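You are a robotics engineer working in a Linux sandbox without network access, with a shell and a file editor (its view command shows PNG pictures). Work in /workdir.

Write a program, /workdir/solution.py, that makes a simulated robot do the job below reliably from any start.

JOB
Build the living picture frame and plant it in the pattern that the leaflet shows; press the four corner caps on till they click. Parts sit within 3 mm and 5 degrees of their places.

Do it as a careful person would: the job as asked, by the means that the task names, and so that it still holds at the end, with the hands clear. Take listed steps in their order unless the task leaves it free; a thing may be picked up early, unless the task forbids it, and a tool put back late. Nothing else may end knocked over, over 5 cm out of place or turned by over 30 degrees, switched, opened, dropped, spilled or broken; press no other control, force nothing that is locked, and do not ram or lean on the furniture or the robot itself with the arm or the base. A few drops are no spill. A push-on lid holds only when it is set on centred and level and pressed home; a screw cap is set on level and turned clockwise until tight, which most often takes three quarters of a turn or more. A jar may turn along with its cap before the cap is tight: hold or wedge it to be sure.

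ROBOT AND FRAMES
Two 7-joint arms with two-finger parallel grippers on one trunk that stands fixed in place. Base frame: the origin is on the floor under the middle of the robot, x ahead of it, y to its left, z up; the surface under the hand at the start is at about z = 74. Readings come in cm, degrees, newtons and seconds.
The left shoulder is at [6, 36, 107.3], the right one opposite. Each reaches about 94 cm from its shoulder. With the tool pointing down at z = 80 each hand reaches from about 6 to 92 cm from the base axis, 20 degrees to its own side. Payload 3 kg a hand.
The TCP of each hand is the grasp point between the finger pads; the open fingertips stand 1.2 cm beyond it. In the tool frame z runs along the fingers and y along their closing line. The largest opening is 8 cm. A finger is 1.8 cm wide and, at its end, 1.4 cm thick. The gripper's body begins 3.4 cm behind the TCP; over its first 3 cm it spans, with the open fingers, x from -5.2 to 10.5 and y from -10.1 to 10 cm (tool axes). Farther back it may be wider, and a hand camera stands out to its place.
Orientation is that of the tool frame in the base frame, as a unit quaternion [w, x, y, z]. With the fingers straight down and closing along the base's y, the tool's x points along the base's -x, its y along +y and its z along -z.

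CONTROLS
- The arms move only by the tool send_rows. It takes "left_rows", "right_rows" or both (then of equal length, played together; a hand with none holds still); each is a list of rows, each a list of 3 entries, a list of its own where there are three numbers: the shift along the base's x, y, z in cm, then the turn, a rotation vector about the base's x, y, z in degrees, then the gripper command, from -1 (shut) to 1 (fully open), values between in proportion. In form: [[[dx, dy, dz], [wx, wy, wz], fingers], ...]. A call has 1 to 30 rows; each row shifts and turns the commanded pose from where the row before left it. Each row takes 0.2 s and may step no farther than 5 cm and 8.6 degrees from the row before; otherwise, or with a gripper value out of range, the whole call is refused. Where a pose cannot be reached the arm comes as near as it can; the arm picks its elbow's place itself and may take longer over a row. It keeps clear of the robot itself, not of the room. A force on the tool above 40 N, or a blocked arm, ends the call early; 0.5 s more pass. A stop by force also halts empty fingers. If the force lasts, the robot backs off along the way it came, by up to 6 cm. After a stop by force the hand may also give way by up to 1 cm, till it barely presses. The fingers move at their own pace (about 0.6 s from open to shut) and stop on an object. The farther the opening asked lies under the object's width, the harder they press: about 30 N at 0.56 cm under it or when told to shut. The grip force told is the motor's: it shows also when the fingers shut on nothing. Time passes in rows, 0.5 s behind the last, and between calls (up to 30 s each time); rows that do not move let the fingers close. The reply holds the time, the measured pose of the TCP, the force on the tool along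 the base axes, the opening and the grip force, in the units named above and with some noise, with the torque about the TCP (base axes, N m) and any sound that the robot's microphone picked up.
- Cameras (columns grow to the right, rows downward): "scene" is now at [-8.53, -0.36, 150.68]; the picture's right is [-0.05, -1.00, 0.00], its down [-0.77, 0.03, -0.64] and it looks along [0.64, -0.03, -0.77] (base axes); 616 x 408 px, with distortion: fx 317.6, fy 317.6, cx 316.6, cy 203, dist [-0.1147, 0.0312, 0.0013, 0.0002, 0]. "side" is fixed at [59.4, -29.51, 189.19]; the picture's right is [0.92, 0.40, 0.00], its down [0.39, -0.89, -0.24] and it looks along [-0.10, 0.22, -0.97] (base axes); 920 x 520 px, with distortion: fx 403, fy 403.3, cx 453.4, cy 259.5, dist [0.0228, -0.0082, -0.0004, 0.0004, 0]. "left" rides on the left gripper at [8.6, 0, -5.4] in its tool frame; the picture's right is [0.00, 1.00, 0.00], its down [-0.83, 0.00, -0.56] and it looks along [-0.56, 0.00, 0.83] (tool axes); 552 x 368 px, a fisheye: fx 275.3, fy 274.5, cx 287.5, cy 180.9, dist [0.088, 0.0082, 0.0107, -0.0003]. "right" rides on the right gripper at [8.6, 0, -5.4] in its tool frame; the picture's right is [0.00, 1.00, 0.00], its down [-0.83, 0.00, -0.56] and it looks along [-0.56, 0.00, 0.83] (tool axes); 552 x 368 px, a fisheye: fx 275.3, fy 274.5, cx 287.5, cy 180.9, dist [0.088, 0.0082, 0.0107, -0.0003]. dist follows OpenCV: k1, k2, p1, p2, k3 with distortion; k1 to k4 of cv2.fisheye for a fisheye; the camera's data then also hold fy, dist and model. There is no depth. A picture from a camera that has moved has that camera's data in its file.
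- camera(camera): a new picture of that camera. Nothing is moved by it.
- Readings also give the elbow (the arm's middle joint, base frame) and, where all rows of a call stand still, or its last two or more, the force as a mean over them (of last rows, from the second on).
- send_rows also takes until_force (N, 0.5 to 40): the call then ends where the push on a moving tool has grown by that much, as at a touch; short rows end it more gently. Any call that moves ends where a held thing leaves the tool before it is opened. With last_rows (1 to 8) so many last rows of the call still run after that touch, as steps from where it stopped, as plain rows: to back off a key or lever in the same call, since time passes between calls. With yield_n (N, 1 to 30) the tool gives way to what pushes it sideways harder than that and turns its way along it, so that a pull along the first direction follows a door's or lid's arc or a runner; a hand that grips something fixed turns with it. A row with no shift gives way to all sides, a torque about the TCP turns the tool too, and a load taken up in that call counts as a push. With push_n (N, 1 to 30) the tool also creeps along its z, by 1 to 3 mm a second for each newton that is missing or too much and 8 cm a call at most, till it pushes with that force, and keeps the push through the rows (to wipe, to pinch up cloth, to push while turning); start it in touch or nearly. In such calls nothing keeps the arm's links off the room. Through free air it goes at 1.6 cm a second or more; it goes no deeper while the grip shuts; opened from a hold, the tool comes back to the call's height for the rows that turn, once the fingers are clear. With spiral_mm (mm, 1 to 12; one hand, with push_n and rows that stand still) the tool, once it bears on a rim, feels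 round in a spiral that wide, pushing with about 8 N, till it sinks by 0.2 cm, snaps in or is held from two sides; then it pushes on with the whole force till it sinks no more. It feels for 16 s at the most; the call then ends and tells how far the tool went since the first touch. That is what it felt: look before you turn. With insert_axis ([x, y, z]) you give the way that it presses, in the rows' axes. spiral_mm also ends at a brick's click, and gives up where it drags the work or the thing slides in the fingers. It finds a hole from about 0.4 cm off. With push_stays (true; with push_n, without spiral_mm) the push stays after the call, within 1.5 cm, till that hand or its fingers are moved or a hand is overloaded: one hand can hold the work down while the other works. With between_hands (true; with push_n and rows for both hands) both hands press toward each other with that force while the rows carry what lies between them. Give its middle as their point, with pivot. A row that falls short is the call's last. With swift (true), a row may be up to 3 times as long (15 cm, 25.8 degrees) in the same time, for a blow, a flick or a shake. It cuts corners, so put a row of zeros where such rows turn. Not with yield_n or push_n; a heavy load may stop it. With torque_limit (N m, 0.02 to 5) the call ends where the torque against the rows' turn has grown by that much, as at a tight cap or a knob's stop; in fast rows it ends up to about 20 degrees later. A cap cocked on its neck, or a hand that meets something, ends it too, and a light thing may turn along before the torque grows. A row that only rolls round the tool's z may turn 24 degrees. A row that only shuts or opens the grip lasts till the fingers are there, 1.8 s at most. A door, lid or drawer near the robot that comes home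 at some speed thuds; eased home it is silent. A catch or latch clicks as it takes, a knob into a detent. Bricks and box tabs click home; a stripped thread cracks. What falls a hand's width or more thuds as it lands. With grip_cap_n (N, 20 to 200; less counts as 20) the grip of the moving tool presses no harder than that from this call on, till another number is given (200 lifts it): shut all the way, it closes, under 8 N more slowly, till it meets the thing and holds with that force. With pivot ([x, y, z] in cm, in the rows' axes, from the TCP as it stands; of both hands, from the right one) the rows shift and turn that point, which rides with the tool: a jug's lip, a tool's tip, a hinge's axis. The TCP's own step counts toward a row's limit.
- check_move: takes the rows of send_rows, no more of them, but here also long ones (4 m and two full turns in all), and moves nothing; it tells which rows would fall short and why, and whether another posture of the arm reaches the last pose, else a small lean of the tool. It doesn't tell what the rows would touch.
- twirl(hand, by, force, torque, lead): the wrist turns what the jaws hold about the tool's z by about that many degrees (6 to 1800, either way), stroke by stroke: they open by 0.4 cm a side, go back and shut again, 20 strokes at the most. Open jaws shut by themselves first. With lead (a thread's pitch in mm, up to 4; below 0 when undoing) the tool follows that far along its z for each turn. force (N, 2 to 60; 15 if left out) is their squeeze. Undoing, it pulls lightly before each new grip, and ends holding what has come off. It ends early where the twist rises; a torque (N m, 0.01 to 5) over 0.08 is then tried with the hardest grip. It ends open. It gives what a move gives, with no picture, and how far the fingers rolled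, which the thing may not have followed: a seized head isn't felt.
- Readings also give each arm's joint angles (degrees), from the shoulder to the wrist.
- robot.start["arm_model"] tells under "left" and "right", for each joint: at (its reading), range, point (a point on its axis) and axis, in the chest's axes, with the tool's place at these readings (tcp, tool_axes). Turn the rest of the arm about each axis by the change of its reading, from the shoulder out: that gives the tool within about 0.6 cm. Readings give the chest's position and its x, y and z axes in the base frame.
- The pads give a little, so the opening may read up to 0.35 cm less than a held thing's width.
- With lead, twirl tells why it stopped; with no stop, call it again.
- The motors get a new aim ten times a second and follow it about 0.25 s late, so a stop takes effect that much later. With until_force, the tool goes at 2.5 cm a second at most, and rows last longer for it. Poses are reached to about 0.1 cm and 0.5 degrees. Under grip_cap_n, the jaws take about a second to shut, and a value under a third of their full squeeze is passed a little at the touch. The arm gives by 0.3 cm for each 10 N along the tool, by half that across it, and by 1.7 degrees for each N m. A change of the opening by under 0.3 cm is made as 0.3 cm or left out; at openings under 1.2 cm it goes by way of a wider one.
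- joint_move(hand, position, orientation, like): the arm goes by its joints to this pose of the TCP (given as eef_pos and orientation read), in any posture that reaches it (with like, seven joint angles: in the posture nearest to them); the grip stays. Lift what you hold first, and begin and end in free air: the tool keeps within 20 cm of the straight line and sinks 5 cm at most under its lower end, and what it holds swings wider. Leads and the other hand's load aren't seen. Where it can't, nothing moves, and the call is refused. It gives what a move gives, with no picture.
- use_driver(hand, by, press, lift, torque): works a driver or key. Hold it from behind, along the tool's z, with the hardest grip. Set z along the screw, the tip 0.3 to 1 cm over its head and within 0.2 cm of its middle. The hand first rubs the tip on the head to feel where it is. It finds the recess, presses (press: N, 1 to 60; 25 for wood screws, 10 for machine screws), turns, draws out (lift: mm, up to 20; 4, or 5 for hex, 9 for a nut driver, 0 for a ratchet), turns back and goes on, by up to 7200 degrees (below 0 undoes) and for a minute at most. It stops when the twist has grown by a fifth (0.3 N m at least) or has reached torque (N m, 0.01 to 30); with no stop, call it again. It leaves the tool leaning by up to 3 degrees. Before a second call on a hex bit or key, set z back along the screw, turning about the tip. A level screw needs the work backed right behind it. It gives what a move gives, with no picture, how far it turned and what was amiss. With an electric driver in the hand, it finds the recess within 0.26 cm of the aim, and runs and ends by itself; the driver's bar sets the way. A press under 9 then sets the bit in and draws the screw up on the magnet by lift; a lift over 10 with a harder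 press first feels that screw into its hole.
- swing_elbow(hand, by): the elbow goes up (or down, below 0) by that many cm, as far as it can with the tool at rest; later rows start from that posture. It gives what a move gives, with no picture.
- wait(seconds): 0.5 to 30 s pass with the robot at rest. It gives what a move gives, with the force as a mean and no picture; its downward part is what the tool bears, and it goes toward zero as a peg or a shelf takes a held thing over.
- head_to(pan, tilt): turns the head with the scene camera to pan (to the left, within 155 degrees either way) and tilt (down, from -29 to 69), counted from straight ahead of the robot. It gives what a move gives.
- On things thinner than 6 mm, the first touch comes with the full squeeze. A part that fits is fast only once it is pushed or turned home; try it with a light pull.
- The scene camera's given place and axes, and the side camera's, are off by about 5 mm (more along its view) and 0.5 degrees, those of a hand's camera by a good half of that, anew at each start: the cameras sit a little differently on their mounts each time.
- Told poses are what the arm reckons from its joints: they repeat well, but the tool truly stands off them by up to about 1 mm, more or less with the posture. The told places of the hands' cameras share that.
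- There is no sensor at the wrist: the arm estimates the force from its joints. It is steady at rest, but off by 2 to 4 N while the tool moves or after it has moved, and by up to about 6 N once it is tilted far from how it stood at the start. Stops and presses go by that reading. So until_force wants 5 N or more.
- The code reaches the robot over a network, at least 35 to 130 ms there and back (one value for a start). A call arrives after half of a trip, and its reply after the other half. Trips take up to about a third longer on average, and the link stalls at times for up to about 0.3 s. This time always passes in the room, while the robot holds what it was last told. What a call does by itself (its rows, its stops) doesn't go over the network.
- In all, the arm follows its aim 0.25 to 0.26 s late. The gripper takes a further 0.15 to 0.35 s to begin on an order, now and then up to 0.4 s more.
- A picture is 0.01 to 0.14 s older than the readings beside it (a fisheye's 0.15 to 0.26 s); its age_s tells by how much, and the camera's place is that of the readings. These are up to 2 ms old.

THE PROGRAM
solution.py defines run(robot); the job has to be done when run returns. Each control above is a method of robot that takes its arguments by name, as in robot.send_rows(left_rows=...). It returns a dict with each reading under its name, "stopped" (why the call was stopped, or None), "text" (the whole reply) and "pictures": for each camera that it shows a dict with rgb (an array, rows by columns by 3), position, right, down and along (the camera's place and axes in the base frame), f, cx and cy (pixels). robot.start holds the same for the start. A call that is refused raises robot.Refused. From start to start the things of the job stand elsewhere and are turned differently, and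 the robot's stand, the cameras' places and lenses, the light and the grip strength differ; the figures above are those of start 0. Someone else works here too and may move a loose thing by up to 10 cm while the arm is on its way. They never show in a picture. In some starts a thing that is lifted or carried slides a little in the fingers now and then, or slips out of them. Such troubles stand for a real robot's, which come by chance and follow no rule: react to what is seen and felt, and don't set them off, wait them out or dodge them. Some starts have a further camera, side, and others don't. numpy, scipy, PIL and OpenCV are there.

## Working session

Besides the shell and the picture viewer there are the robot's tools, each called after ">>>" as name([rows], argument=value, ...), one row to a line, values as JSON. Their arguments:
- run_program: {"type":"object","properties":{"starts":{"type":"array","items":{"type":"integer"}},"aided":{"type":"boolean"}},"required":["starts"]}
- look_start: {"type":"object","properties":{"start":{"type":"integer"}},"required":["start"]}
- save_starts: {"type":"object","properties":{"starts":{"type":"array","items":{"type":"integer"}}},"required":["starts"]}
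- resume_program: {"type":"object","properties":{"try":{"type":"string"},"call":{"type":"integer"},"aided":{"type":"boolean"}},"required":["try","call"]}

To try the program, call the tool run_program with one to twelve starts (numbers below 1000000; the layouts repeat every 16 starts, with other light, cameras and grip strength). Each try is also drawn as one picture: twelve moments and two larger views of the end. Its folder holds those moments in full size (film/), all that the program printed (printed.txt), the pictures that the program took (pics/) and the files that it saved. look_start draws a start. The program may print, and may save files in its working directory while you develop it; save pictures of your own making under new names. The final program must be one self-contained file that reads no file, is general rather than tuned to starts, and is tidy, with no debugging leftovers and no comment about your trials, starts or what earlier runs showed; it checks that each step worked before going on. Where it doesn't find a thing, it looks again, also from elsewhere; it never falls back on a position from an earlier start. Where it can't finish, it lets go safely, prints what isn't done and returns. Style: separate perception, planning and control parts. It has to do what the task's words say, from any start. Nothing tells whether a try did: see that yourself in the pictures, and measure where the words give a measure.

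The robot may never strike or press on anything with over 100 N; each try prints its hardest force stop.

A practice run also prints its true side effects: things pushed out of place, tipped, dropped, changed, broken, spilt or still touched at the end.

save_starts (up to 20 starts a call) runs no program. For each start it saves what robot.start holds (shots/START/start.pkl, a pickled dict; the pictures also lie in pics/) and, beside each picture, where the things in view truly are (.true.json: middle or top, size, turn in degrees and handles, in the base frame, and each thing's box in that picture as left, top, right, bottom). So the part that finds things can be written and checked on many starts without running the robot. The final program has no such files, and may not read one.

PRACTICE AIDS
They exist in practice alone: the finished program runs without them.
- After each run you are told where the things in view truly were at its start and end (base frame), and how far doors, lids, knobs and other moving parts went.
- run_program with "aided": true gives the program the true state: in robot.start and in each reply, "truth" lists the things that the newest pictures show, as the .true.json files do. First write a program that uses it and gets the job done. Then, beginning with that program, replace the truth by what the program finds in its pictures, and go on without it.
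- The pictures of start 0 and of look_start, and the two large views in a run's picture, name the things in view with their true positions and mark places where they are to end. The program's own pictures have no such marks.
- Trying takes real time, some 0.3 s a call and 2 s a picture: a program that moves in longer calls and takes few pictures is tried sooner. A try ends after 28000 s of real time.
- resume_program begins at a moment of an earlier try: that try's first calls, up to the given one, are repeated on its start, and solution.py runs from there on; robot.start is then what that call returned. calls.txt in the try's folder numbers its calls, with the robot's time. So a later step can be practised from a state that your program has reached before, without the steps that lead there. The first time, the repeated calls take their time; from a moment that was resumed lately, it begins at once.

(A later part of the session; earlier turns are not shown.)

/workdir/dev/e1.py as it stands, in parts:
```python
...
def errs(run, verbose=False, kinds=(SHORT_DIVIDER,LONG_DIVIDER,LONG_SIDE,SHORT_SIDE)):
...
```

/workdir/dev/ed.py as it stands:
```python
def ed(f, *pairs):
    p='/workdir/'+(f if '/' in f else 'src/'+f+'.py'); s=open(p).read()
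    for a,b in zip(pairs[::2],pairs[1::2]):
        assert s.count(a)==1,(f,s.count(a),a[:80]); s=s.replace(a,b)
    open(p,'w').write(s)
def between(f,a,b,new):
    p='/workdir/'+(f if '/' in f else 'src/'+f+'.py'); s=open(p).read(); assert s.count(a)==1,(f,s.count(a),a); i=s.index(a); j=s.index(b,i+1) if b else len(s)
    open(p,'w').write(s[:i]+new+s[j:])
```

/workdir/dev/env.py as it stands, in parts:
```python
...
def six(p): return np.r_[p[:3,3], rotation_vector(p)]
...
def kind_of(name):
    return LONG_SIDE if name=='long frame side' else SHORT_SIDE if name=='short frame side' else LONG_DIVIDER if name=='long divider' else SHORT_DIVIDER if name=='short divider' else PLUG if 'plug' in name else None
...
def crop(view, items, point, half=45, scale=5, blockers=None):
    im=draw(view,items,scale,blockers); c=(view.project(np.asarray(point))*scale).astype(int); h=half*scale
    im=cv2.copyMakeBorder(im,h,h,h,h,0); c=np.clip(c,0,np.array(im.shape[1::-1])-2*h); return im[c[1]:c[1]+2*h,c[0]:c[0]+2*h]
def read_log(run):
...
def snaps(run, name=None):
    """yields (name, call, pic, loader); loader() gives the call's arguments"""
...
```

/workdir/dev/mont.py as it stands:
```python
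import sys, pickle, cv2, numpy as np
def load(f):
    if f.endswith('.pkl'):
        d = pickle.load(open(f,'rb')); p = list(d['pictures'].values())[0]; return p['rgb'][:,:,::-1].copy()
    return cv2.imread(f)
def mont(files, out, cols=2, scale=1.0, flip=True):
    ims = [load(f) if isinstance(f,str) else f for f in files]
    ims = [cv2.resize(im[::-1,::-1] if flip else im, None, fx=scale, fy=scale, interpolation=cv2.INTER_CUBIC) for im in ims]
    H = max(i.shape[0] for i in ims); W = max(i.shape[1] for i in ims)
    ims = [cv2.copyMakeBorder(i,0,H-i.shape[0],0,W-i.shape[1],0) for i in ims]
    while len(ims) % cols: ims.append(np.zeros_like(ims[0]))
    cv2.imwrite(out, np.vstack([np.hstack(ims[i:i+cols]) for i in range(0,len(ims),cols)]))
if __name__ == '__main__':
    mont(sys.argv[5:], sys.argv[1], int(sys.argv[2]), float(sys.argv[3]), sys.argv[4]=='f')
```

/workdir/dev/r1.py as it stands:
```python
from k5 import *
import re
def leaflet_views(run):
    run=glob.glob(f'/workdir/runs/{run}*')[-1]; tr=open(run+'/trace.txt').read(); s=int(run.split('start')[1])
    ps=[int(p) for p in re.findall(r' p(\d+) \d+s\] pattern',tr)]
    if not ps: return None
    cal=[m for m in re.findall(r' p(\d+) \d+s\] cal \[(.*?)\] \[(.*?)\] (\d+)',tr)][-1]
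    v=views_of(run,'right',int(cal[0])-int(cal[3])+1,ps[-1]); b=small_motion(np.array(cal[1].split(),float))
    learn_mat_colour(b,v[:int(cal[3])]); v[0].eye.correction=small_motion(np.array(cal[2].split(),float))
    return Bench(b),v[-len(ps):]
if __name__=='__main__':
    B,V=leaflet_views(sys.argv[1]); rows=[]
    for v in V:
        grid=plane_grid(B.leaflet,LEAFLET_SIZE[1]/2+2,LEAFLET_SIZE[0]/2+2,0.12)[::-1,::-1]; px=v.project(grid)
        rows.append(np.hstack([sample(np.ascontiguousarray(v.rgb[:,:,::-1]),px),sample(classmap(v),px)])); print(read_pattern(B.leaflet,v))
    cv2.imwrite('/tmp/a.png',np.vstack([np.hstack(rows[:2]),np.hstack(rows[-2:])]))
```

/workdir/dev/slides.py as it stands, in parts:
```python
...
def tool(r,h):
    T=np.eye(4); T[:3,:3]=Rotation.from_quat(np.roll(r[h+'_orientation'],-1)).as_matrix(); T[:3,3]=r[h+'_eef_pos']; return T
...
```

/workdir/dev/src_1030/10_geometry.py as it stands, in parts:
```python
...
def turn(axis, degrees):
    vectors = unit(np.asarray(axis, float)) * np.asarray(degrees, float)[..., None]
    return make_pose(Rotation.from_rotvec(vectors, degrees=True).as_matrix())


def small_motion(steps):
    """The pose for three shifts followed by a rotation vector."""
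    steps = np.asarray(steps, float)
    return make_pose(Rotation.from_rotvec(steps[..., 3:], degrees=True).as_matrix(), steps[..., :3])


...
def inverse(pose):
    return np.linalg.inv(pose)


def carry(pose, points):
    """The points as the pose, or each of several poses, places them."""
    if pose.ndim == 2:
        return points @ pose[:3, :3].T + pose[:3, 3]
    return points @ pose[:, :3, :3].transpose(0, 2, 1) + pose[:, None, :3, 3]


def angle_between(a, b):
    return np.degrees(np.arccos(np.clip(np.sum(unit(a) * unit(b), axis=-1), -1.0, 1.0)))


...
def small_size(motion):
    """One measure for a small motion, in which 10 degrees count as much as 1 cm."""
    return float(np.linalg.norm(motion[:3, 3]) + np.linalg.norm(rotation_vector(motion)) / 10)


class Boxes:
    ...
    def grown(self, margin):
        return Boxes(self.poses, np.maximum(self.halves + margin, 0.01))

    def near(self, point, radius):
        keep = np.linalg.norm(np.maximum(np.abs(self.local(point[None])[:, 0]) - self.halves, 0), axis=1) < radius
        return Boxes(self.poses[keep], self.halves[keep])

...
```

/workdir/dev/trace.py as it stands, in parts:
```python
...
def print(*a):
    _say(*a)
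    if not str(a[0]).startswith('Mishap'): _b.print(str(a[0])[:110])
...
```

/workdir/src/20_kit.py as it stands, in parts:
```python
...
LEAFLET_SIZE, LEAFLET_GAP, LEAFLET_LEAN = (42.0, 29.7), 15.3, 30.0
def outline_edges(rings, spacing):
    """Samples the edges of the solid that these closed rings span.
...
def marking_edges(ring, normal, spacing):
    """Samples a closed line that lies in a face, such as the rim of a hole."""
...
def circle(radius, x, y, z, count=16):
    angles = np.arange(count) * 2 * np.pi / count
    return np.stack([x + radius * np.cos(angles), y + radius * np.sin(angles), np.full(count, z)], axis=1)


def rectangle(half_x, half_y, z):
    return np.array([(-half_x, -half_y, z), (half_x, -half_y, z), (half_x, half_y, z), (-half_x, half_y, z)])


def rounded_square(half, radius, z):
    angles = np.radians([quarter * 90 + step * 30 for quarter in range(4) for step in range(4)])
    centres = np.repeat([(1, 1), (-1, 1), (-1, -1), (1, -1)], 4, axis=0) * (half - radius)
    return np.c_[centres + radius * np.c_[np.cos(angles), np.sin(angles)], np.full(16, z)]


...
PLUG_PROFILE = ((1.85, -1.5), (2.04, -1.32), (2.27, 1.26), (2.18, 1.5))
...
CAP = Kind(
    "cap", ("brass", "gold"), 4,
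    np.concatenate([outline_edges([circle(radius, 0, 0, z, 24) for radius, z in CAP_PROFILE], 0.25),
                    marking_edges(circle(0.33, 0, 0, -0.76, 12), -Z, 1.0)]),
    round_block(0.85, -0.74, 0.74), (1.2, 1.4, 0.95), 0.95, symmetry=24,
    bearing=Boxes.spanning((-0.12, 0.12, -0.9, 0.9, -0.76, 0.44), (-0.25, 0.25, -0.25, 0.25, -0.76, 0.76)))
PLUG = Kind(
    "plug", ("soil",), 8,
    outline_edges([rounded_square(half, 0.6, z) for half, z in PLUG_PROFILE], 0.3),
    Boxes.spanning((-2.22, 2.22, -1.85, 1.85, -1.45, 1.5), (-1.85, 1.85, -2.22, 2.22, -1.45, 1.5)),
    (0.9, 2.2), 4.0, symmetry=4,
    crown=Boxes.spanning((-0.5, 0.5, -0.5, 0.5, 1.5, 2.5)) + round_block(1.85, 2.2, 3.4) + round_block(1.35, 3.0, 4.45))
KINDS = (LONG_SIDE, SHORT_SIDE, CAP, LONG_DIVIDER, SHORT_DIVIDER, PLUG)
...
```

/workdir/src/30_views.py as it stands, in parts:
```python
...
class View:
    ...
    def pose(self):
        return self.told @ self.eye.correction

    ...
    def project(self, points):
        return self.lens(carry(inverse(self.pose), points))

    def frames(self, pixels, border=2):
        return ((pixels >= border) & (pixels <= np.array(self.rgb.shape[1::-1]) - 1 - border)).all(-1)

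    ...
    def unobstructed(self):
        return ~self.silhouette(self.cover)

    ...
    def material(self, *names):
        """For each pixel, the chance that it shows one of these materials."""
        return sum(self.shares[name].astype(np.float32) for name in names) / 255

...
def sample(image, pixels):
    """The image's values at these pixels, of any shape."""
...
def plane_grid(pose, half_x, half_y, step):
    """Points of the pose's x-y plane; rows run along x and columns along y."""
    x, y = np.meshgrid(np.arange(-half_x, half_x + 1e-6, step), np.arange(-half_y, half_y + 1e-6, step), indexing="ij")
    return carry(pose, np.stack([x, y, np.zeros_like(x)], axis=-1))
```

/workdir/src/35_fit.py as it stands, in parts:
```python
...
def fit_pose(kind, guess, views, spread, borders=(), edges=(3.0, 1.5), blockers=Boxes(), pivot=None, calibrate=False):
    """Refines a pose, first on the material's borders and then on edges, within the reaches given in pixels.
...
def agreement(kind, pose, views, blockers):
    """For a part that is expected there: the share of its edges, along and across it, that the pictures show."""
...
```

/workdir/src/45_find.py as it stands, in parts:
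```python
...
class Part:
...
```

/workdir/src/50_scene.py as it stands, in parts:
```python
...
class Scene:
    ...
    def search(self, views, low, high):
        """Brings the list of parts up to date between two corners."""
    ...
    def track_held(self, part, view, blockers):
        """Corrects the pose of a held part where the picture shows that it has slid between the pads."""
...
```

View /tmp/a.png

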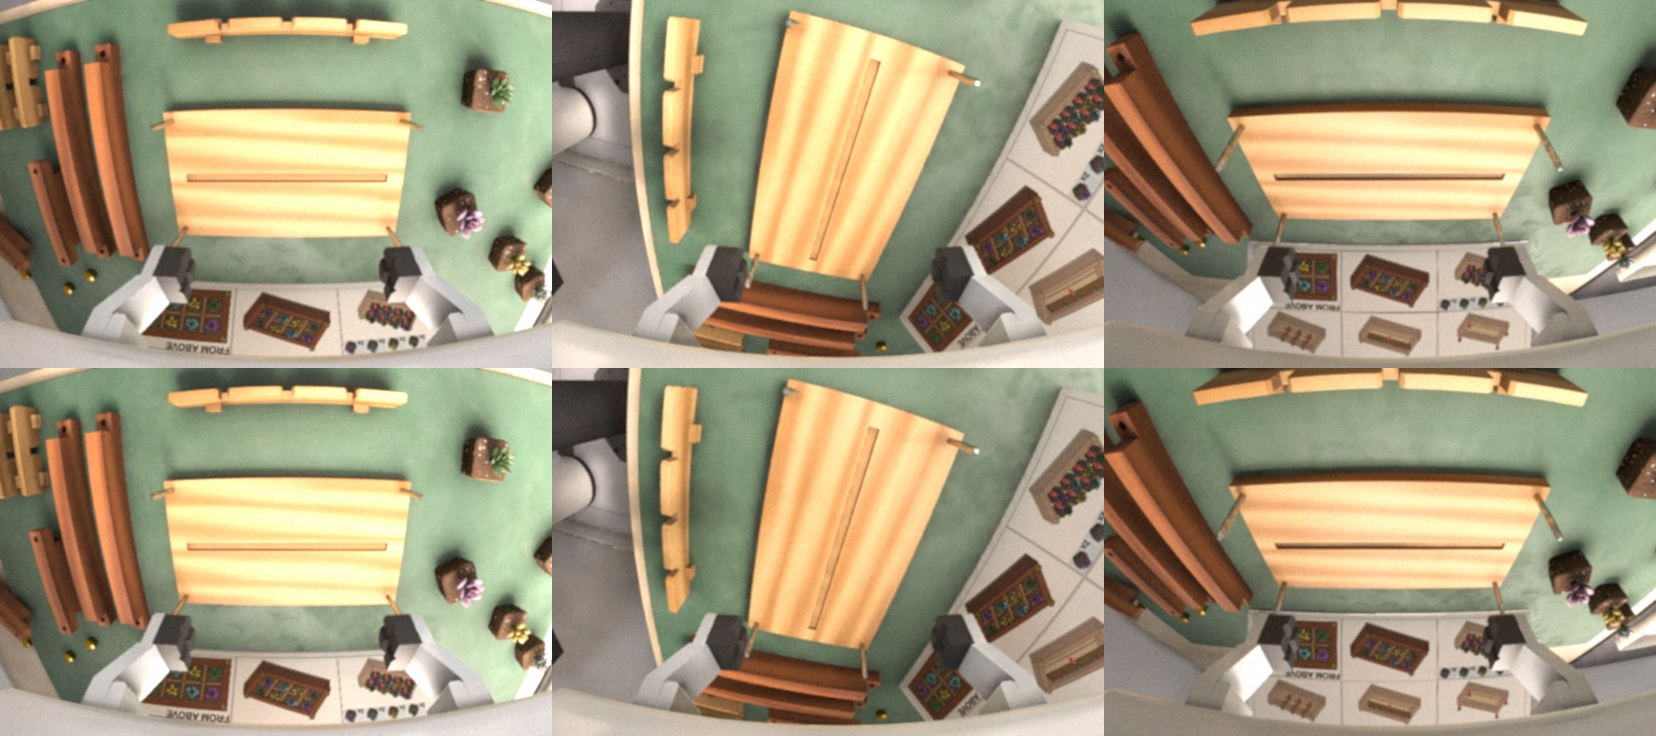

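```bash
cd /workdir/dev; cat > r4.py <<'E'
from r1 import *
for run in ('022_start41','027_start41'):
  B,V=leaflet_views(run); ims=[]
  for view in V:
    step=.06; grid = plane_grid(B.leaflet, LEAFLET_SIZE[1] / 2 + 2, LEAFLET_SIZE[0] / 2 + 2, step)[::-1, ::-1]
    pixels = view.project(grid)
    seen = view.frames(pixels) & (sample(view.unobstructed.astype(np.float32), pixels) > 0.5)
    wood = np.uint8(seen & (sample(view.material("red"), pixels) > 0.4))
    outlines, _ = cv2.findContours(cv2.morphologyEx(wood, cv2.MORPH_CLOSE, np.ones((13, 13))),cv2.RETR_EXTERNAL, cv2.CHAIN_APPROX_SIMPLE)
    for o in sorted(outlines, key=cv2.contourArea, reverse=True)[:2]:
        l,t,w,h=cv2.boundingRect(o); print(run,w*step,h*step,w/h,cv2.contourArea(cv2.convexHull(o))/w/h)
    ims.append(wood[300:,400:]*255)
cv2.imwrite('/tmp/a.png',np.hstack(ims))
E
python3 r4.py
```

```text
022_start41 12.0 5.88 2.0408163265306123 0.9658163265306123
022_start41 10.26 5.76 1.78125 0.6282590155945419
027_start41 12.0 5.819999999999999 2.0618556701030926 0.9702061855670103
027_start41 10.08 5.64 1.7872340425531914 0.6364931610942249
027_start41 11.94 5.819999999999999 2.051546391752577 0.9628814173962597
027_start41 7.199999999999999 5.34 1.348314606741573 0.5473314606741573
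027_start41 11.04 5.58 1.978494623655914 0.5543186068256195
027_start41 7.08 5.34 1.3258426966292134 0.42529994286802514
027_start41 10.98 6.42 1.7102803738317758 0.9626678923446198
027_start41 9.959999999999999 6.12 1.6274509803921569 0.6386723364044412
```

```bash
cd /workdir/dev; cat > r5.py <<'E'
from r1 import *
seen=set()
for run in sorted(glob.glob('/workdir/runs/02*')):
  s=int(run.split('start')[1])
  try: r=leaflet_views(os.path.basename(run))
  except Exception as e: continue
  if not r: continue
  B,V=r
  for view in V:
    step=.06; grid = plane_grid(B.leaflet, LEAFLET_SIZE[1] / 2 + 2, LEAFLET_SIZE[0] / 2 + 2, step)[::-1, ::-1]
    pixels = view.project(grid)
    seen = view.frames(pixels) & (sample(view.unobstructed.astype(np.float32), pixels) > 0.5)
    wood = np.uint8(seen & (sample(view.material("red"), pixels) > 0.4))
    outlines, _ = cv2.findContours(cv2.morphologyEx(wood, cv2.MORPH_CLOSE, np.ones((13, 13))),cv2.RETR_EXTERNAL, cv2.CHAIN_APPROX_SIMPLE)
    o=max(outlines, key=cv2.contourArea); l,t,w,h=cv2.boundingRect(o)
    print(run[14:],s%16,np.array([l,t,w,h])*step,'%.2f %.2f'%(w/h,cv2.contourArea(cv2.convexHull(o))/w/h),carry(inverse(B.site),view.pose[:3,3]))
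E
python3 r5.py; python3 - <<'E'
import json
print([t['name'] for t in json.load(open('/workdir/shots/9/pics/000_scene.true.json'))['things']])
E
```

```text
020_start37 5 [30.3  23.46 12.3   6.78] 1.81 0.96 [  2.05 -13.83  19.54]
020_start38 6 [30.36 23.46 12.18  6.72] 1.81 0.96 [  1.76 -13.81  19.92]
020_start41 9 [30.36 23.52 12.    5.88] 2.04 0.97 [  1.23 -13.91  20.58]
020_start45 13 [30.36 23.46 12.3   6.9 ] 1.78 0.97 [  1.59 -13.98  19.62]
020_start46 14 [30.24 23.46 12.24  6.78] 1.81 0.96 [  1.85 -14.13  19.82]
020_start47 15 [30.3  23.46 12.18  6.72] 1.81 0.96 [  1.46 -14.07  20.12]
022_start35 3 [30.3  23.46 12.3   6.78] 1.81 0.96 [  1.92 -14.05  19.84]
022_start39 7 [30.24 23.46 12.3   6.78] 1.81 0.96 [  1.96 -14.05  19.87]
022_start41 9 [30.3  23.46 12.    5.88] 2.04 0.97 [  1.21 -13.91  20.51]
022_start42 10 [30.36 23.4  12.3   6.9 ] 1.78 0.96 [  1.2  -13.61  20.19]
022_start44 12 [30.36 23.46 12.3   6.84] 1.80 0.97 [  1.5  -13.88  19.99]
022_start46 14 [30.24 23.4  12.3   6.78] 1.81 0.97 [  1.83 -14.12  19.78]
023_start32 0 [30.3  23.46 12.24  6.78] 1.81 0.96 [  1.9  -14.07  19.7 ]
023_start33 1 [30.24 23.46 12.24  6.78] 1.81 0.97 [  1.5  -14.07  20.21]
023_start34 2 [30.36 23.46 12.18  6.78] 1.80 0.96 [  1.73 -13.67  19.75]
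023_start36 4 [30.24 23.4  12.3   6.84] 1.80 0.96 [  1.44 -14.06  19.81]
023_start44 12 [30.36 23.46 12.36  6.9 ] 1.79 0.96 [  1.52 -13.87  19.94]
027_start103 7 [30.3  23.46 12.24  6.72] 1.82 0.97 [  1.76 -13.81  19.67]
027_start107 11 [30.3  23.46 12.24  6.78] 1.81 0.97 [  1.54 -13.92  20.15]
027_start152 8 [17.88 23.22 10.14  5.88] 1.72 0.64 [  1.88 -14.02  19.85]
027_start155 11 [30.3  23.46 12.18  6.72] 1.81 0.97 [  1.97 -14.13  18.89]
027_start41 9 [30.3  23.52 12.    5.82] 2.06 0.97 [  1.2  -14.02  20.49]
027_start41 9 [30.36 23.58 11.94  5.82] 2.05 0.96 [ -0.94 -15.34  25.16]
027_start41 9 [31.32 23.7  11.04  5.58] 1.98 0.55 [-6.17 -0.16 31.52]
027_start41 9 [30.78 23.64 10.98  6.42] 1.71 0.96 [-6.09 12.06 16.84]
027_start44 12 [30.36 23.46 12.36  6.9 ] 1.79 0.96 [  1.48 -13.8   19.89]
['long frame side', 'short frame side', 'long frame side', 'short frame side', 'long divider', 'short divider', 'short divider', 'short divider', 'purple echeveria plug', 'blue echeveria plug', 'golden sedum plug', 'houseleek plug', 'houseleek plug', 'golden sedum plug', 'blue echeveria plug', 'purple echeveria plug']
```

```bash
cd /workdir/dev; cat > r6.py <<'E'
from r1 import *
ims=[]
for run in ('027_start41','020_start47','027_start44'):
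    B,V=leaflet_views(run); v=V[0]; im=v.rgb[:,:,::-1].copy()
    for p in v.project(carry(B.leaflet,marking_edges(rectangle(14.85,21,0),Z,.5)[:,0])): cv2.circle(im,tuple(p.astype(int).tolist()),1,(255,0,255),-1)
    ims.append(im)
B,V=leaflet_views('027_start41')
for v in V[1:]:
    im=v.rgb[:,:,::-1].copy()
    for p in v.project(carry(B.leaflet,marking_edges(rectangle(14.85,21,0),Z,.5)[:,0])): cv2.circle(im,tuple(p.astype(int).tolist()),1,(255,0,255),-1)
    ims.append(im)
cv2.imwrite('/tmp/a.png',np.vstack([np.hstack(ims[:3]),np.hstack(ims[3:])]))
E
python3 r6.py; ls ../shots/9/pics ../shots/41/pics
```

```text
../shots/41/pics:
000_left.json
000_left.png
000_left.true.json
000_right.json
000_right.png
000_right.true.json
000_scene.json
000_scene.png
000_scene.true.json
000_side.json
000_side.png
000_side.true.json

../shots/9/pics:
000_left.json
000_left.png
000_left.true.json
000_right.json
000_right.png
000_right.true.json
000_scene.json
000_scene.png
000_scene.true.json
000_side.json
000_side.png
000_side.true.json
```

View /tmp/a.png

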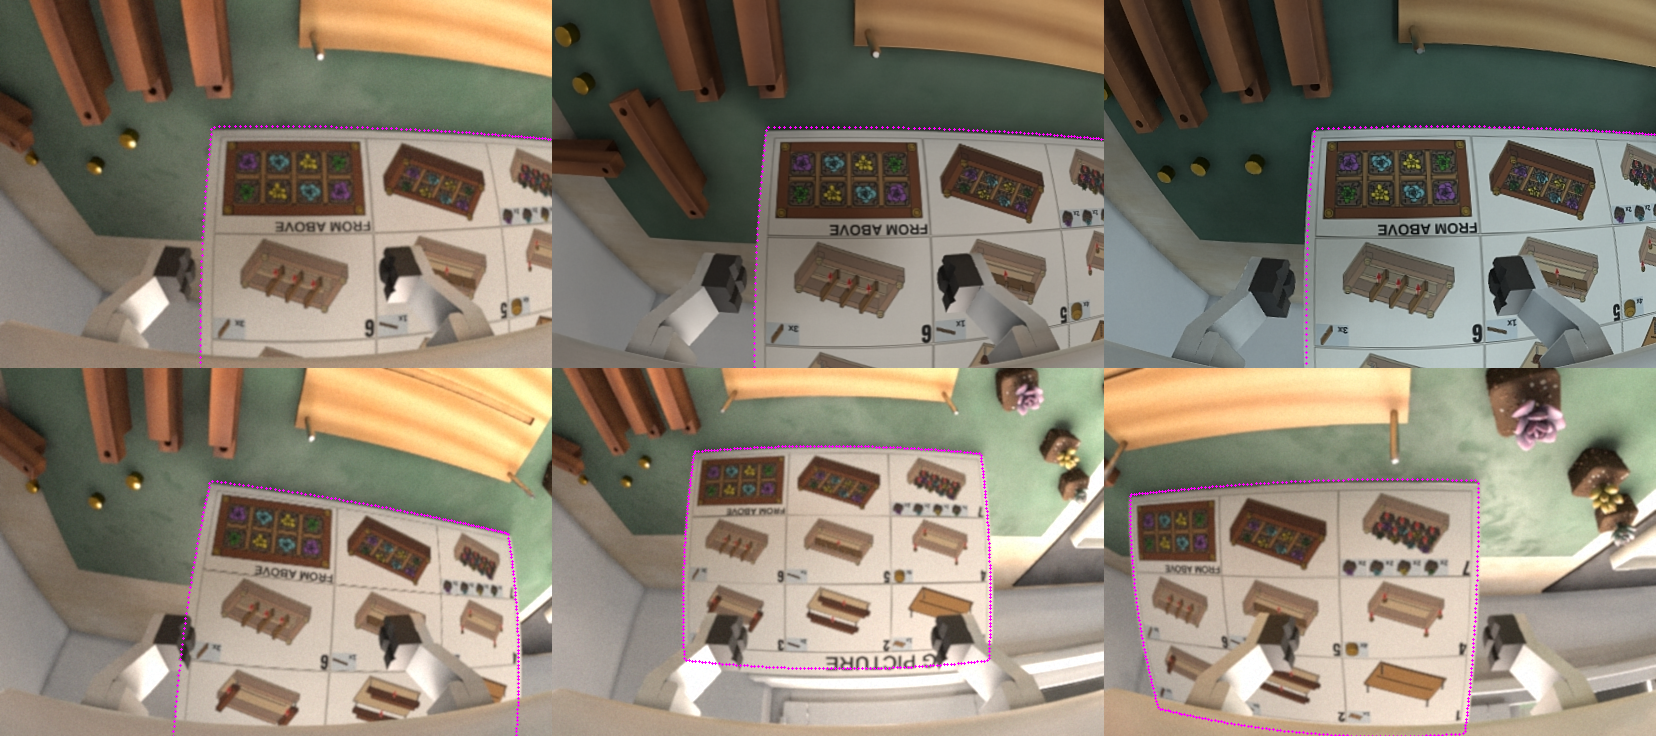

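```bash
cd /workdir/dev; python3 - <<'E'
from ed import *
ed('40_bench','''    wood = np.uint8(seen & (sample(view.material("red"), pixels) > 0.4))
    outlines, _ = cv2.findContours(cv2.morphologyEx(wood, cv2.MORPH_CLOSE, np.ones((13, 13))),
                                   cv2.RETR_EXTERNAL, cv2.CHAIN_APPROX_SIMPLE)
''','''    drawn = np.uint8(seen & (sample(view.material("red", "pale", "soil", "brass", "gold"), pixels) > 0.5))
    outlines, _ = cv2.findContours(cv2.morphologyEx(drawn, cv2.MORPH_CLOSE, np.ones((7, 7))),
                                   cv2.RETR_EXTERNAL, cv2.CHAIN_APPROX_SIMPLE)
''')
E
sed -i 's/view.material("red"), pixels) > 0.4/view.material("red", "pale", "soil", "brass", "gold"), pixels) > 0.5/; s/ones((13, 13))/ones((7, 7))/; s/carry(inverse(B.site),view.pose\[:3,3\]))/"".join(n[0]+n[-1] for n in read_pattern(B.leaflet,view) or []))/; s#runs/02\*#runs/0[12]*#' r5.py; python3 r5.py | awk '{$1=""; $2=""; print}' | sort | uniq -c | sort -k1 -n | cut -c1-90 | tail -60
```

```text
      1   [30.06 23.28 12.36 6.9 ] 1.79 0.98 pebegdgngngdbepe
      1   [30.12 23.34 12.42 6.96] 1.78 0.98 pebegdgngngdbepe
      1   [30.18 23.34 12.24 6.9 ] 1.77 0.98 pebegdgngngdbepe
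      1   [30.18 23.34 12.3 6.84] 1.80 0.98 pebegdgngngdbepe
      1   [30.18 23.34 12.36 6.96] 1.78 0.98 pebegdgngngdbepe
      1   [30.18 23.34 12.42 6.9 ] 1.80 0.98 pebegdgngngdbepe
      1   [30.18 23.34 12.42 6.96] 1.78 0.99 pebegdgngngdbepe
      1   [30.18 23.34 12.48 7.02] 1.78 0.98 pebegdgngngdbepe
      1   [30.18 23.4 12.3 6.84] 1.80 0.98 pebegdgngngdbepe
      1   [30.18 23.4 12.36 6.9 ] 1.79 0.99 pebegdgngngdbepe
      1   [30.18 23.4 12.42 6.96] 1.78 0.98 pebegdgngngdbepe
      1   [30.24 23.34 12.3 6.9 ] 1.78 0.98 pebegdgngngdbepe
      1   [30.24 23.4 12.24 6.84] 1.79 0.98 pebegdgngngdbepe
      1   [30.24 23.4 12.36 6.96] 1.78 0.98 pebegdgngngdbepe
      1   [30.24 23.4 12.42 6.9 ] 1.80 0.98 pebegdgngngdbepe
      1   [30.24 23.4 12.48 7.02] 1.78 0.98 pebegdgngngdbepe
      1   [30.3 23.34 12.42 7.02] 1.77 0.98 pebegdgngngdbepe
      1   [30.3 23.4 12.3 6.9] 1.78 0.99 pebegdgngngdbepe
      1   [30.3 23.4 12.36 6.9 ] 1.79 0.98 pebegdgngngdbepe
      1   [30.3 23.4 12.48 6.96] 1.79 0.98 pebegdgngngdbepe
      1   [30.42 23.46 12.18 6.9 ] 1.77 0.97 pebegdgngngdbepe
      1   [30.54 23.4 12.18 6.9 ] 1.77 0.97 pebegdgngngdbepe
      2   [30.18 23.34 12.36 6.9 ] 1.79 0.98 pebegdgngngdbepe
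      2   [30.24 23.34 12.42 6.96] 1.78 0.98 pebegdgngngdbepe
      2   [30.24 23.34 12.42 7.02] 1.77 0.98 pebegdgngngdbepe
      3   [30.3 23.4 12.48 7.02] 1.78 0.98 pebegdgngngdbepe
      4   [30.24 23.4 12.42 6.96] 1.78 0.98 pebegdgngngdbepe
      5   [30.18 23.34 12.42 6.96] 1.78 0.98 pebegdgngngdbepe
```

```bash
cd /workdir/dev; cat e1.py; cat > m1.py <<'E'
import sys,re,glob,numpy as np,collections
D=collections.defaultdict(list)
for run in sorted(sum((glob.glob(f'/workdir/runs/{a}*') for a in sys.argv[1:]),[])):
    kind=''
    for l in open(run+'/trace.txt'):
        m=re.match(r'\[(\d+) p(\d+) .*?\] +(.*)',l)
        if not m: continue
        t=m[3]; w=run[15:17]+'/'+run.split('start')[1]+':p'+m[2]
        if t.startswith('PLAN'): kind=(re.search(r'(long side|short side|cap|long divider|short divider|plug)',t) or [''])[0]
        if t.startswith('track'): D['track '+kind].append((float(t.split()[-1]),w))
        if t.startswith('held'): D['held '+kind].append((float(t.split()[-1]),w))
        if t.startswith('board'): D['board '+kind].append((float(re.search(r'(?:\]|None) (\d\.\d\d) ',t)[1]),w))
for k,v in sorted(D.items()):
    v.sort(); print('%-20s n%3d med %.2f low'%(k,len(v),v[len(v)//2][0]),' '.join('%.2f(%s)'%x for x in v[:5]))
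E
python3 m1.py 023 027
```

```text
from env import *
import re
def errs(run, verbose=False, kinds=(SHORT_DIVIDER,LONG_DIVIDER,LONG_SIDE,SHORT_SIDE)):
    L=read_log(run); pics=[r for n,kw,r in L if n=='camera']
    for n,c,p,ld in snaps(run,'track_held'):
        sc,part,view=ld()[:3]
        if part.kind not in kinds: continue
        T=pics[p-1].get('truth') or []
        ts=[t for t in T if kind_of(t['name']) is part.kind]
        if not ts: continue
        prior=part.pose.copy(); sc.track_held(part,view,(ld()[3:] or [sc.blockers(part)])[0])
        t=min(ts,key=lambda t:np.linalg.norm(np.array(t['centre'])-part.place))
        sides=[t['centre'] for t in T if t['name']=='long frame side' and abs(t['centre'][2]-78.1)<.15]
        yield run,p,part,prior,view,t,sides,sc
if __name__=='__main__':
  for run in sys.argv[1:]:
    for run,p,part,prior,view,t,sides,sc in errs(run,kinds=(SHORT_DIVIDER,)):
        print(run[4:],p,'true-prior',np.array(t['centre'])-prior[:3,3],'true-fit',np.array(t['centre'])-part.place,'tilt',t['tilt'],'endx %.1f'%carry(inverse(view.tool)@prior,part.kind.edges[:,0])[:,0].max(),'sides-board',(np.array(sides)-sc.bench.board[:3,3])[:,0] if sides else '', 'h %.1f'%(prior[2,3]-77.8))
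board cap            n 39 med 0.89 low 0.70(27/155:p43) 0.73(27/152:p43) 0.74(27/107:p43) 0.75(23/33:p43) 0.75(23/36:p43)
board long divider   n 19 med 0.92 low 0.85(23/32:p57) 0.86(27/155:p63) 0.88(27/152:p52) 0.89(23/32:p58) 0.90(27/103:p52)
board long side      n 40 med 0.94 low 0.82(27/155:p26) 0.83(23/34:p26) 0.85(27/152:p29) 0.86(27/107:p26) 0.87(23/33:p31)
board plug           n144 med 0.89 low 0.77(27/103:p67) 0.79(27/44:p78) 0.79(27/44:p79) 0.79(27/44:p81) 0.80(27/155:p86)
board short divider  n 56 med 0.88 low 0.83(27/103:p60) 0.83(27/103:p61) 0.83(27/103:p64) 0.84(27/103:p65) 0.84(27/152:p64)
board short side     n 40 med 0.94 low 0.80(27/107:p39) 0.81(23/34:p39) 0.86(27/152:p39) 0.87(23/44:p44) 0.88(23/33:p39)
held cap             n 47 med 0.90 low 0.75(23/44:p107) 0.80(23/34:p53) 0.80(27/103:p47) 0.81(27/103:p45) 0.83(27/155:p59)
held long divider    n 18 med 0.85 low 0.76(23/34:p55) 0.77(27/44:p57) 0.81(27/107:p51) 0.81(27/44:p56) 0.82(23/36:p51)
held long side       n 60 med 0.92 low 0.83(27/152:p28) 0.84(23/34:p28) 0.85(23/36:p28) 0.86(27/155:p28) 0.87(27/107:p28)
held plug            n 72 med 0.79 low 0.53(27/44:p75) 0.63(27/107:p81) 0.65(27/155:p98) 0.66(27/44:p72) 0.66(27/44:p93)
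held short divider   n 56 med 0.92 low 0.75(27/152:p67) 0.79(27/107:p64) 0.82(27/152:p55) 0.83(27/152:p59) 0.83(27/152:p64)
held short side      n 60 med 0.94 low 0.85(27/152:p38) 0.87(27/152:p33) 0.87(27/155:p33) 0.88(23/32:p38) 0.88(23/36:p33)
track cap            n 57 med 0.95 low 0.02(23/32:p48) 0.85(23/44:p82) 0.86(23/32:p46) 0.87(23/34:p42) 0.88(23/44:p100)
track long divider   n 10 med 0.96 low 0.94(27/107:p50) 0.94(27/152:p50) 0.95(23/34:p54) 0.96(23/32:p55) 0.96(23/36:p50)
track long side      n 20 med 0.98 low 0.97(23/32:p27) 0.97(23/33:p22) 0.97(23/33:p27) 0.97(23/36:p22) 0.97(27/107:p27)
track plug           n 76 med 0.88 low 0.00(27/107:p66) 0.76(23/33:p82) 0.79(27/155:p97) 0.80(23/34:p70) 0.80(23/34:p76)
track short divider  n 29 med 0.96 low 0.93(23/33:p75) 0.93(27/155:p72) 0.94(23/34:p62) 0.95(23/32:p59) 0.95(23/33:p63)
track short side     n 21 med 0.99 low 0.97(23/36:p32) 0.98(23/34:p37) 0.98(27/103:p37) 0.98(27/107:p37) 0.99(23/32:p32)
```

```bash
cd /workdir/dev; cat > p1.py <<'E'
from e1 import *
ims=[]
for run in sorted(os.path.basename(r) for a in sys.argv[1:] for r in glob.glob(f'/workdir/runs/{a}*')):
    for run,p,part,prior,view,t,sides,sc in errs(run,kinds=(PLUG,)):
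        true=np.array(t['centre'])-part.pose[:3,2]*(t['size'][2]/2-1.5); R=view.tool[:3,:3].T
        d=six(inverse(view.tool)@part.pose@inverse(prior)@view.tool)
        big=small_size(inverse(prior)@part.pose)>.2 or abs(t['tilt']-part.tilt)>2
        if big: 
            print(run,p,'true-prior',R@(true-prior[:3,3]),'true-fit',R@(true-part.place),'tilt true',t['tilt'],'prior %.1f fit %.1f'%(angle_between(prior[:3,2],Z),part.tilt))
            ims.append(crop(view,[(PLUG,part.pose)],part.place,70,3))
if ims: cv2.imwrite('/tmp/a.png',np.vstack([np.hstack((ims+[ims[0]*0]*4)[i:i+4]) for i in range(0,min(len(ims),8),4)]))
E
python3 p1.py 023 027
```

```text
023_start32 92 true-prior [-0.08 -0.03  0.02] true-fit [-0.09 -0.04  0.11] tilt true 4 prior 0.3 fit 3.1
023_start32 95 true-prior [-0.09  0.03 -0.06] true-fit [-0.02  0.02 -0.05] tilt true 4 prior 0.2 fit 0.6
023_start33 83 true-prior [-0.05  0.06 -0.02] true-fit [ 0.01  0.06 -0.02] tilt true 3 prior 0.7 fit 0.7
023_start34 71 true-prior [ 0.01 -0.02 -0.18] true-fit [ 0.07 -0.03 -0.15] tilt true 3 prior 0.0 fit 0.0
023_start34 80 true-prior [-0.08  0.    0.06] true-fit [ 0.02 -0.03  0.03] tilt true 4 prior 0.3 fit 3.0
023_start34 83 true-prior [ 0.01  0.02 -0.02] true-fit [-0.01 -0.   -0.09] tilt true 4 prior 0.3 fit 5.0
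023_start36 76 true-prior [-0.04  0.11 -0.17] true-fit [ 0.02  0.08 -0.14] tilt true 3 prior 0.3 fit 0.1
023_start36 79 true-prior [-0.13  0.06  0.04] true-fit [-0.08  0.07  0.06] tilt true 3 prior 0.1 fit 0.4
027_start107 87 true-prior [-0.18 -0.05  0.09] true-fit [-0.08 -0.08 -0.11] tilt true 1 prior 0.4 fit 5.1
027_start107 90 true-prior [-0.19 -0.07 -0.09] true-fit [-0.11 -0.1  -0.07] tilt true 5 prior 0.5 fit 0.7
027_start152 77 true-prior [ 0.02  0.01 -0.15] true-fit [ 0.1  -0.02 -0.13] tilt true 3 prior 0.3 fit 0.5
027_start152 95 true-prior [-0.05 -0.04 -0.24] true-fit [ 0.06 -0.06 -0.14] tilt true 2 prior 0.1 fit 0.8
027_start155 80 true-prior [-0.03  0.04 -0.19] true-fit [ 0.01  0.02 -0.17] tilt true 3 prior 0.2 fit 0.2
027_start155 95 true-prior [-0.06 -0.03  0.14] true-fit [ 0.03 -0.04 -0.06] tilt true 5 prior 0.4 fit 5.6
027_start155 98 true-prior [-0.09  0.    0.04] true-fit [-0.07 -0.01  0.02] tilt true 4 prior 0.2 fit 0.5
027_start44 72 true-prior [ 0.11 -0.03 -0.22] true-fit [ 0.13 -0.09 -0.04] tilt true 3 prior 0.1 fit 0.7
027_start44 93 true-prior [-0.23 -0.04 -0.04] true-fit [-0.19 -0.07  0.3 ] tilt true 5 prior 0.3 fit 5.6
```

View /tmp/a.png

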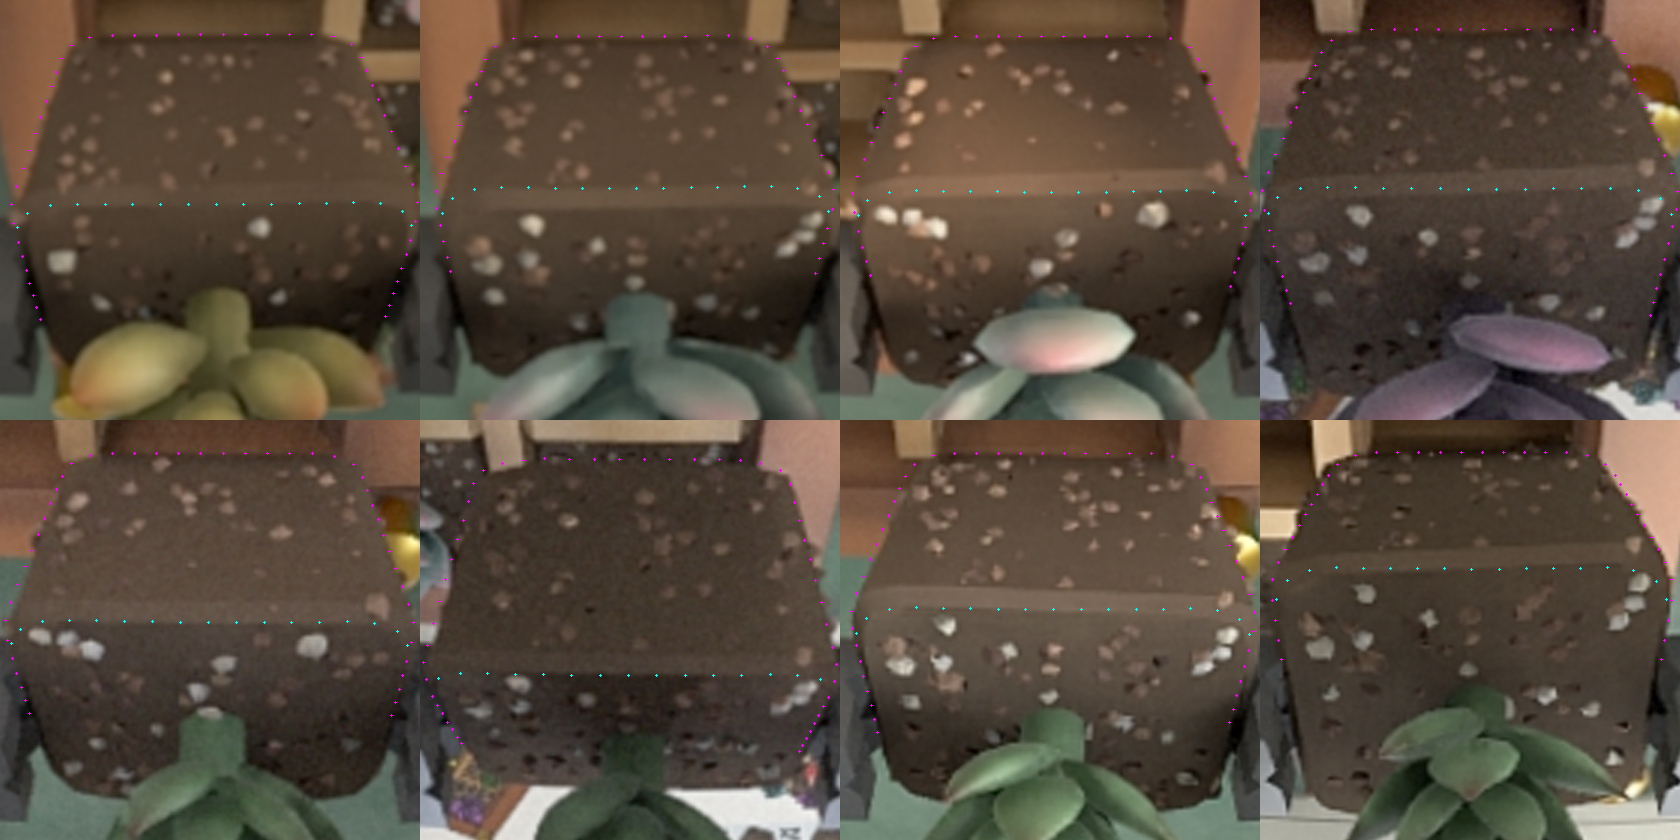

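```bash
cd /workdir/dev; cat > p2.py <<'E'
from e1 import *
import env
def cases(prefixes,kinds):
    out=[]
    for run in sorted(os.path.basename(r) for a in prefixes for r in glob.glob(f'/workdir/runs/{a}*')):
        L=read_log(run); pics=[r for n,kw,r in L if n=='camera']
        for n,c,p,ld in snaps(run,'track_held'):
            a=ld(); sc,part,view=a[:3]
            if part.kind not in kinds or len(a)<4: continue
            ts=[t for t in pics[p-1].get('truth') or [] if kind_of(t['name']) is part.kind]
            if ts: out.append((run,p,sc,part,view,a[3],min(ts,key=lambda t:np.linalg.norm(np.array(t['centre'])-part.place))))
    return out
def plug_model(profile,bevel=True):
    e=[outline_edges([rounded_square(half, 0.6, z) for half, z in profile], 0.3)]
    h,z=profile[2]
    if bevel:
        for a in range(0,360,90):
            T=turn(Z,a); e.append(marking_edges(carry(T,np.array([(h,-1.6,z),(h,1.6,z)])),T[:3,0],.6))
    return np.concatenate(e)
if __name__=='__main__':
  C=cases(['022','023','027'],(PLUG,)); print(len(C))
  for name,bevel,spread,reach in (('now',0,(.1,.03,.05,.44,1,.44),(4,3,2)),('roll',0,(.1,.03,.05,3,2,.44),(8,5,3,2)),('bevel',1,(.1,.03,.05,3,2,.44),(8,5,3,2)),('bevel2',1,(.1,.03,.1,3,3,1),(6,4,3,2))):
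    PLUG.edges=plug_model(PLUG_PROFILE,bevel); E=[]
    for run,p,sc,part,view,bl,t in C:
        bl=bl.grown(-.05).near(part.place,15); it=inverse(view.tool)@part.pose
        fits=[fit_pose(PLUG,view.tool@turn(X,r)@turn(Y,q)@it,[view],spread,(),reach,bl,view.tool) for r,q in ([(0,0)] if name=='now' else [(0,0),(4,0),(-4,0),(0,4),(0,-4)])]
        sco=[agreement(PLUG,f,[view],bl) for f in fits]; f=fits[np.argmax(sco)]
        true=np.array(t['centre'])-f[:3,2]*(t['size'][2]/2-1.5); E.append([*view.tool[:3,:3].T@(true-f[:3,3]),t['tilt']-angle_between(f[:3,2],Z),max(sco)])
    E=np.array(E); print(name,'mean',E.mean(0),'sd',E.std(0),'max',np.abs(E).max(0),'min agree',np.sort(E[:,4])[:4])
E
time python3 p2.py
```

```text
72
now mean [-0.01 -0.01  0.02  0.75  0.77] sd [0.07 0.05 0.08 1.48 0.1 ] max [0.2  0.17 0.24 4.75 0.9 ] min agree [0.37 0.47 0.5  0.53]
roll mean [-0.   -0.01  0.02 -0.62  0.82] sd [0.08 0.05 0.07 1.43 0.05] max [0.18 0.17 0.21 6.87 0.91] min agree [0.67 0.69 0.71 0.72]
bevel mean [ 0.   -0.01  0.03 -0.33  0.81] sd [0.07 0.05 0.07 1.07 0.07] max [0.19 0.17 0.18 5.43 0.92] min agree [0.63 0.66 0.66 0.66]
bevel2 mean [ 0.   -0.02  0.03 -0.25  0.81] sd [0.07 0.05 0.06 0.78 0.07] max [0.16 0.17 0.14 2.5  0.92] min agree [0.66 0.66 0.67 0.68]
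real	0m17.991s
user	0m17.192s
sys	0m0.487s
```

```bash
cd /workdir/dev; python3 - <<'E'
from ed import *
ed('20_kit','''    outline_edges([rounded_square(half, 0.6, z) for half, z in PLUG_PROFILE], 0.3),
''','''    np.concatenate([outline_edges([rounded_square(half, 0.6, z) for half, z in PLUG_PROFILE], 0.3),
                    *[marking_edges(carry(side, np.array([(2.27, -1.6, 1.26), (2.27, 1.6, 1.26)])), side[:3, 0], 0.6)
                      for side in turn(Z, (0, 90, 180, 270))]]),
''')
E
cat > p3.py <<'E'
from p2 import *
def trial(C,n=3,seed=0,show=False):
    rnd=np.random.default_rng(seed); E=[]; ims=[]
    for run,p,sc,part,view,bl,t in C:
        ref=Part(part.kind,part.pose); sc.track_held(ref,view,bl); k=part.kind; g=0.35 if k is CAP else 1
        for i in range(n):
            mode=i%3
            s=np.array([rnd.uniform(-1.2,1.2)*g*(mode!=1),0,rnd.uniform(0,1.0)*g*(mode!=0),0,rnd.uniform(-22,22)*(mode==2),0])
            q=Part(k,view.tool@inverse(small_motion(s))@inverse(view.tool)@ref.pose); sc.track_held(q,view,bl)
            pts=k.edges[::7,0]; e=np.abs((carry(q.pose,pts)-carry(ref.pose,pts))@view.tool[:3,:3]).max(0)
            if k is CAP: e=np.abs((q.place-ref.place)@view.tool[:3,:3])
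            E.append([mode,e[0],e[2]])
            if show and (e[0]>.15 or e[2]>.4): print(run[4:],p,s[[0,2,4]],e,'%.2f %.2f'%(agreement(k,ref.pose,[view],bl.grown(-.05)),agreement(k,q.pose,[view],bl.grown(-.05))))
    E=np.array(E); return ' '.join('m%d %.2f'%(m,((E[:,1]>.15)|(E[:,2]>.4))[E[:,0]==m].mean()) for m in range(3))
if __name__=='__main__':
  C=cases(['023','027'],KINDS)
  for k in KINDS:
    c=[x for x in C if x[3].kind is k]; t=time.time()
    if k.is_slat:
        first=[x for i,x in enumerate(c) if i==0 or c[i-1][0]!=x[0] or c[i-1][1]!=x[1]-1]; second=[x for i,x in enumerate(c) if i and any(c[i-1] is f for f in first) and x[1]==c[i-1][1]+1]
        print(k.name,len(first),'first',trial(first[:20]),'| second',trial(second[:20]),'%.0fs'%(time.time()-t),flush=True)
    else: print(k.name,len(c),trial(c[::2][:24]),'%.0fs'%(time.time()-t),flush=True)
E
time python3 p3.py
```

```text
long side 20 first m0 0.00 m1 0.15 m2 0.05 | second m0 0.00 m1 0.10 m2 0.00 37s
short side 20 first m0 0.00 m1 0.00 m2 0.00 | second m0 0.00 m1 0.00 m2 0.00 33sTraceback (most recent call last):
  File "/workdir/dev/p3.py", line 22, in <module>
    else: print(k.name,len(c),trial(c[::2][:24]),'%.0fs'%(time.time()-t),flush=True)
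                              ~~~~~^^^^^^^^^^^^^
  File "/workdir/dev/p3.py", line 14, in trial
    E=np.array(E); return ' '.join('m%d %.2f'%(m,((E[:,1]>.15)|(E[:,2]>.4))[E[:,0]==m].mean()) for m in range(3))
                          ~~~~~~~~^^^^^^^^^^^^^^^^^^^^^^^^^^^^^^^^^^^^^^^^^^^^^^^^^^^^^^^^^^^^^^^^^^^^^^^^^^^^^^^
  File "/workdir/dev/p3.py", line 14, in <genexpr>
    E=np.array(E); return ' '.join('m%d %.2f'%(m,((E[:,1]>.15)|(E[:,2]>.4))[E[:,0]==m].mean()) for m in range(3))
                                                   ~^^^^^
IndexError: too many indices for array: array is 1-dimensional, but 2 were indexed

real	1m13.591s
user	1m11.783s
sys	0m0.959s
```

```bash
cd /workdir/dev; sed -i "s/if ts: out.append((run,p,sc,part,view,a\[3\],min(ts,key=lambda t:np.linalg.norm(np.array(t\['centre'\])-part.place))))/out.append((run,p,sc,part,view,a[3],min(ts,key=lambda t:np.linalg.norm(np.array(t['centre'])-part.place),default=None)))/" p2.py; sed -i 's/for k in KINDS:/for k in KINDS[int(sys.argv[1]):]:/' p3.py; time python3 p3.py 2
```

```text
cap 47 m0 0.04 m1 0.17 m2 0.17 17s
long divider 9 first m0 0.00 m1 0.22 m2 0.11 | second m0 0.00 m1 0.22 m2 0.11 18s
short divider 28 first m0 0.00 m1 0.15 m2 0.00 | second m0 0.05 m1 0.15 m2 0.10 32s
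plug 72 m0 0.04 m1 0.08 m2 0.12 26s
real	1m37.195s
user	1m35.377s
sys	0m1.092s
```

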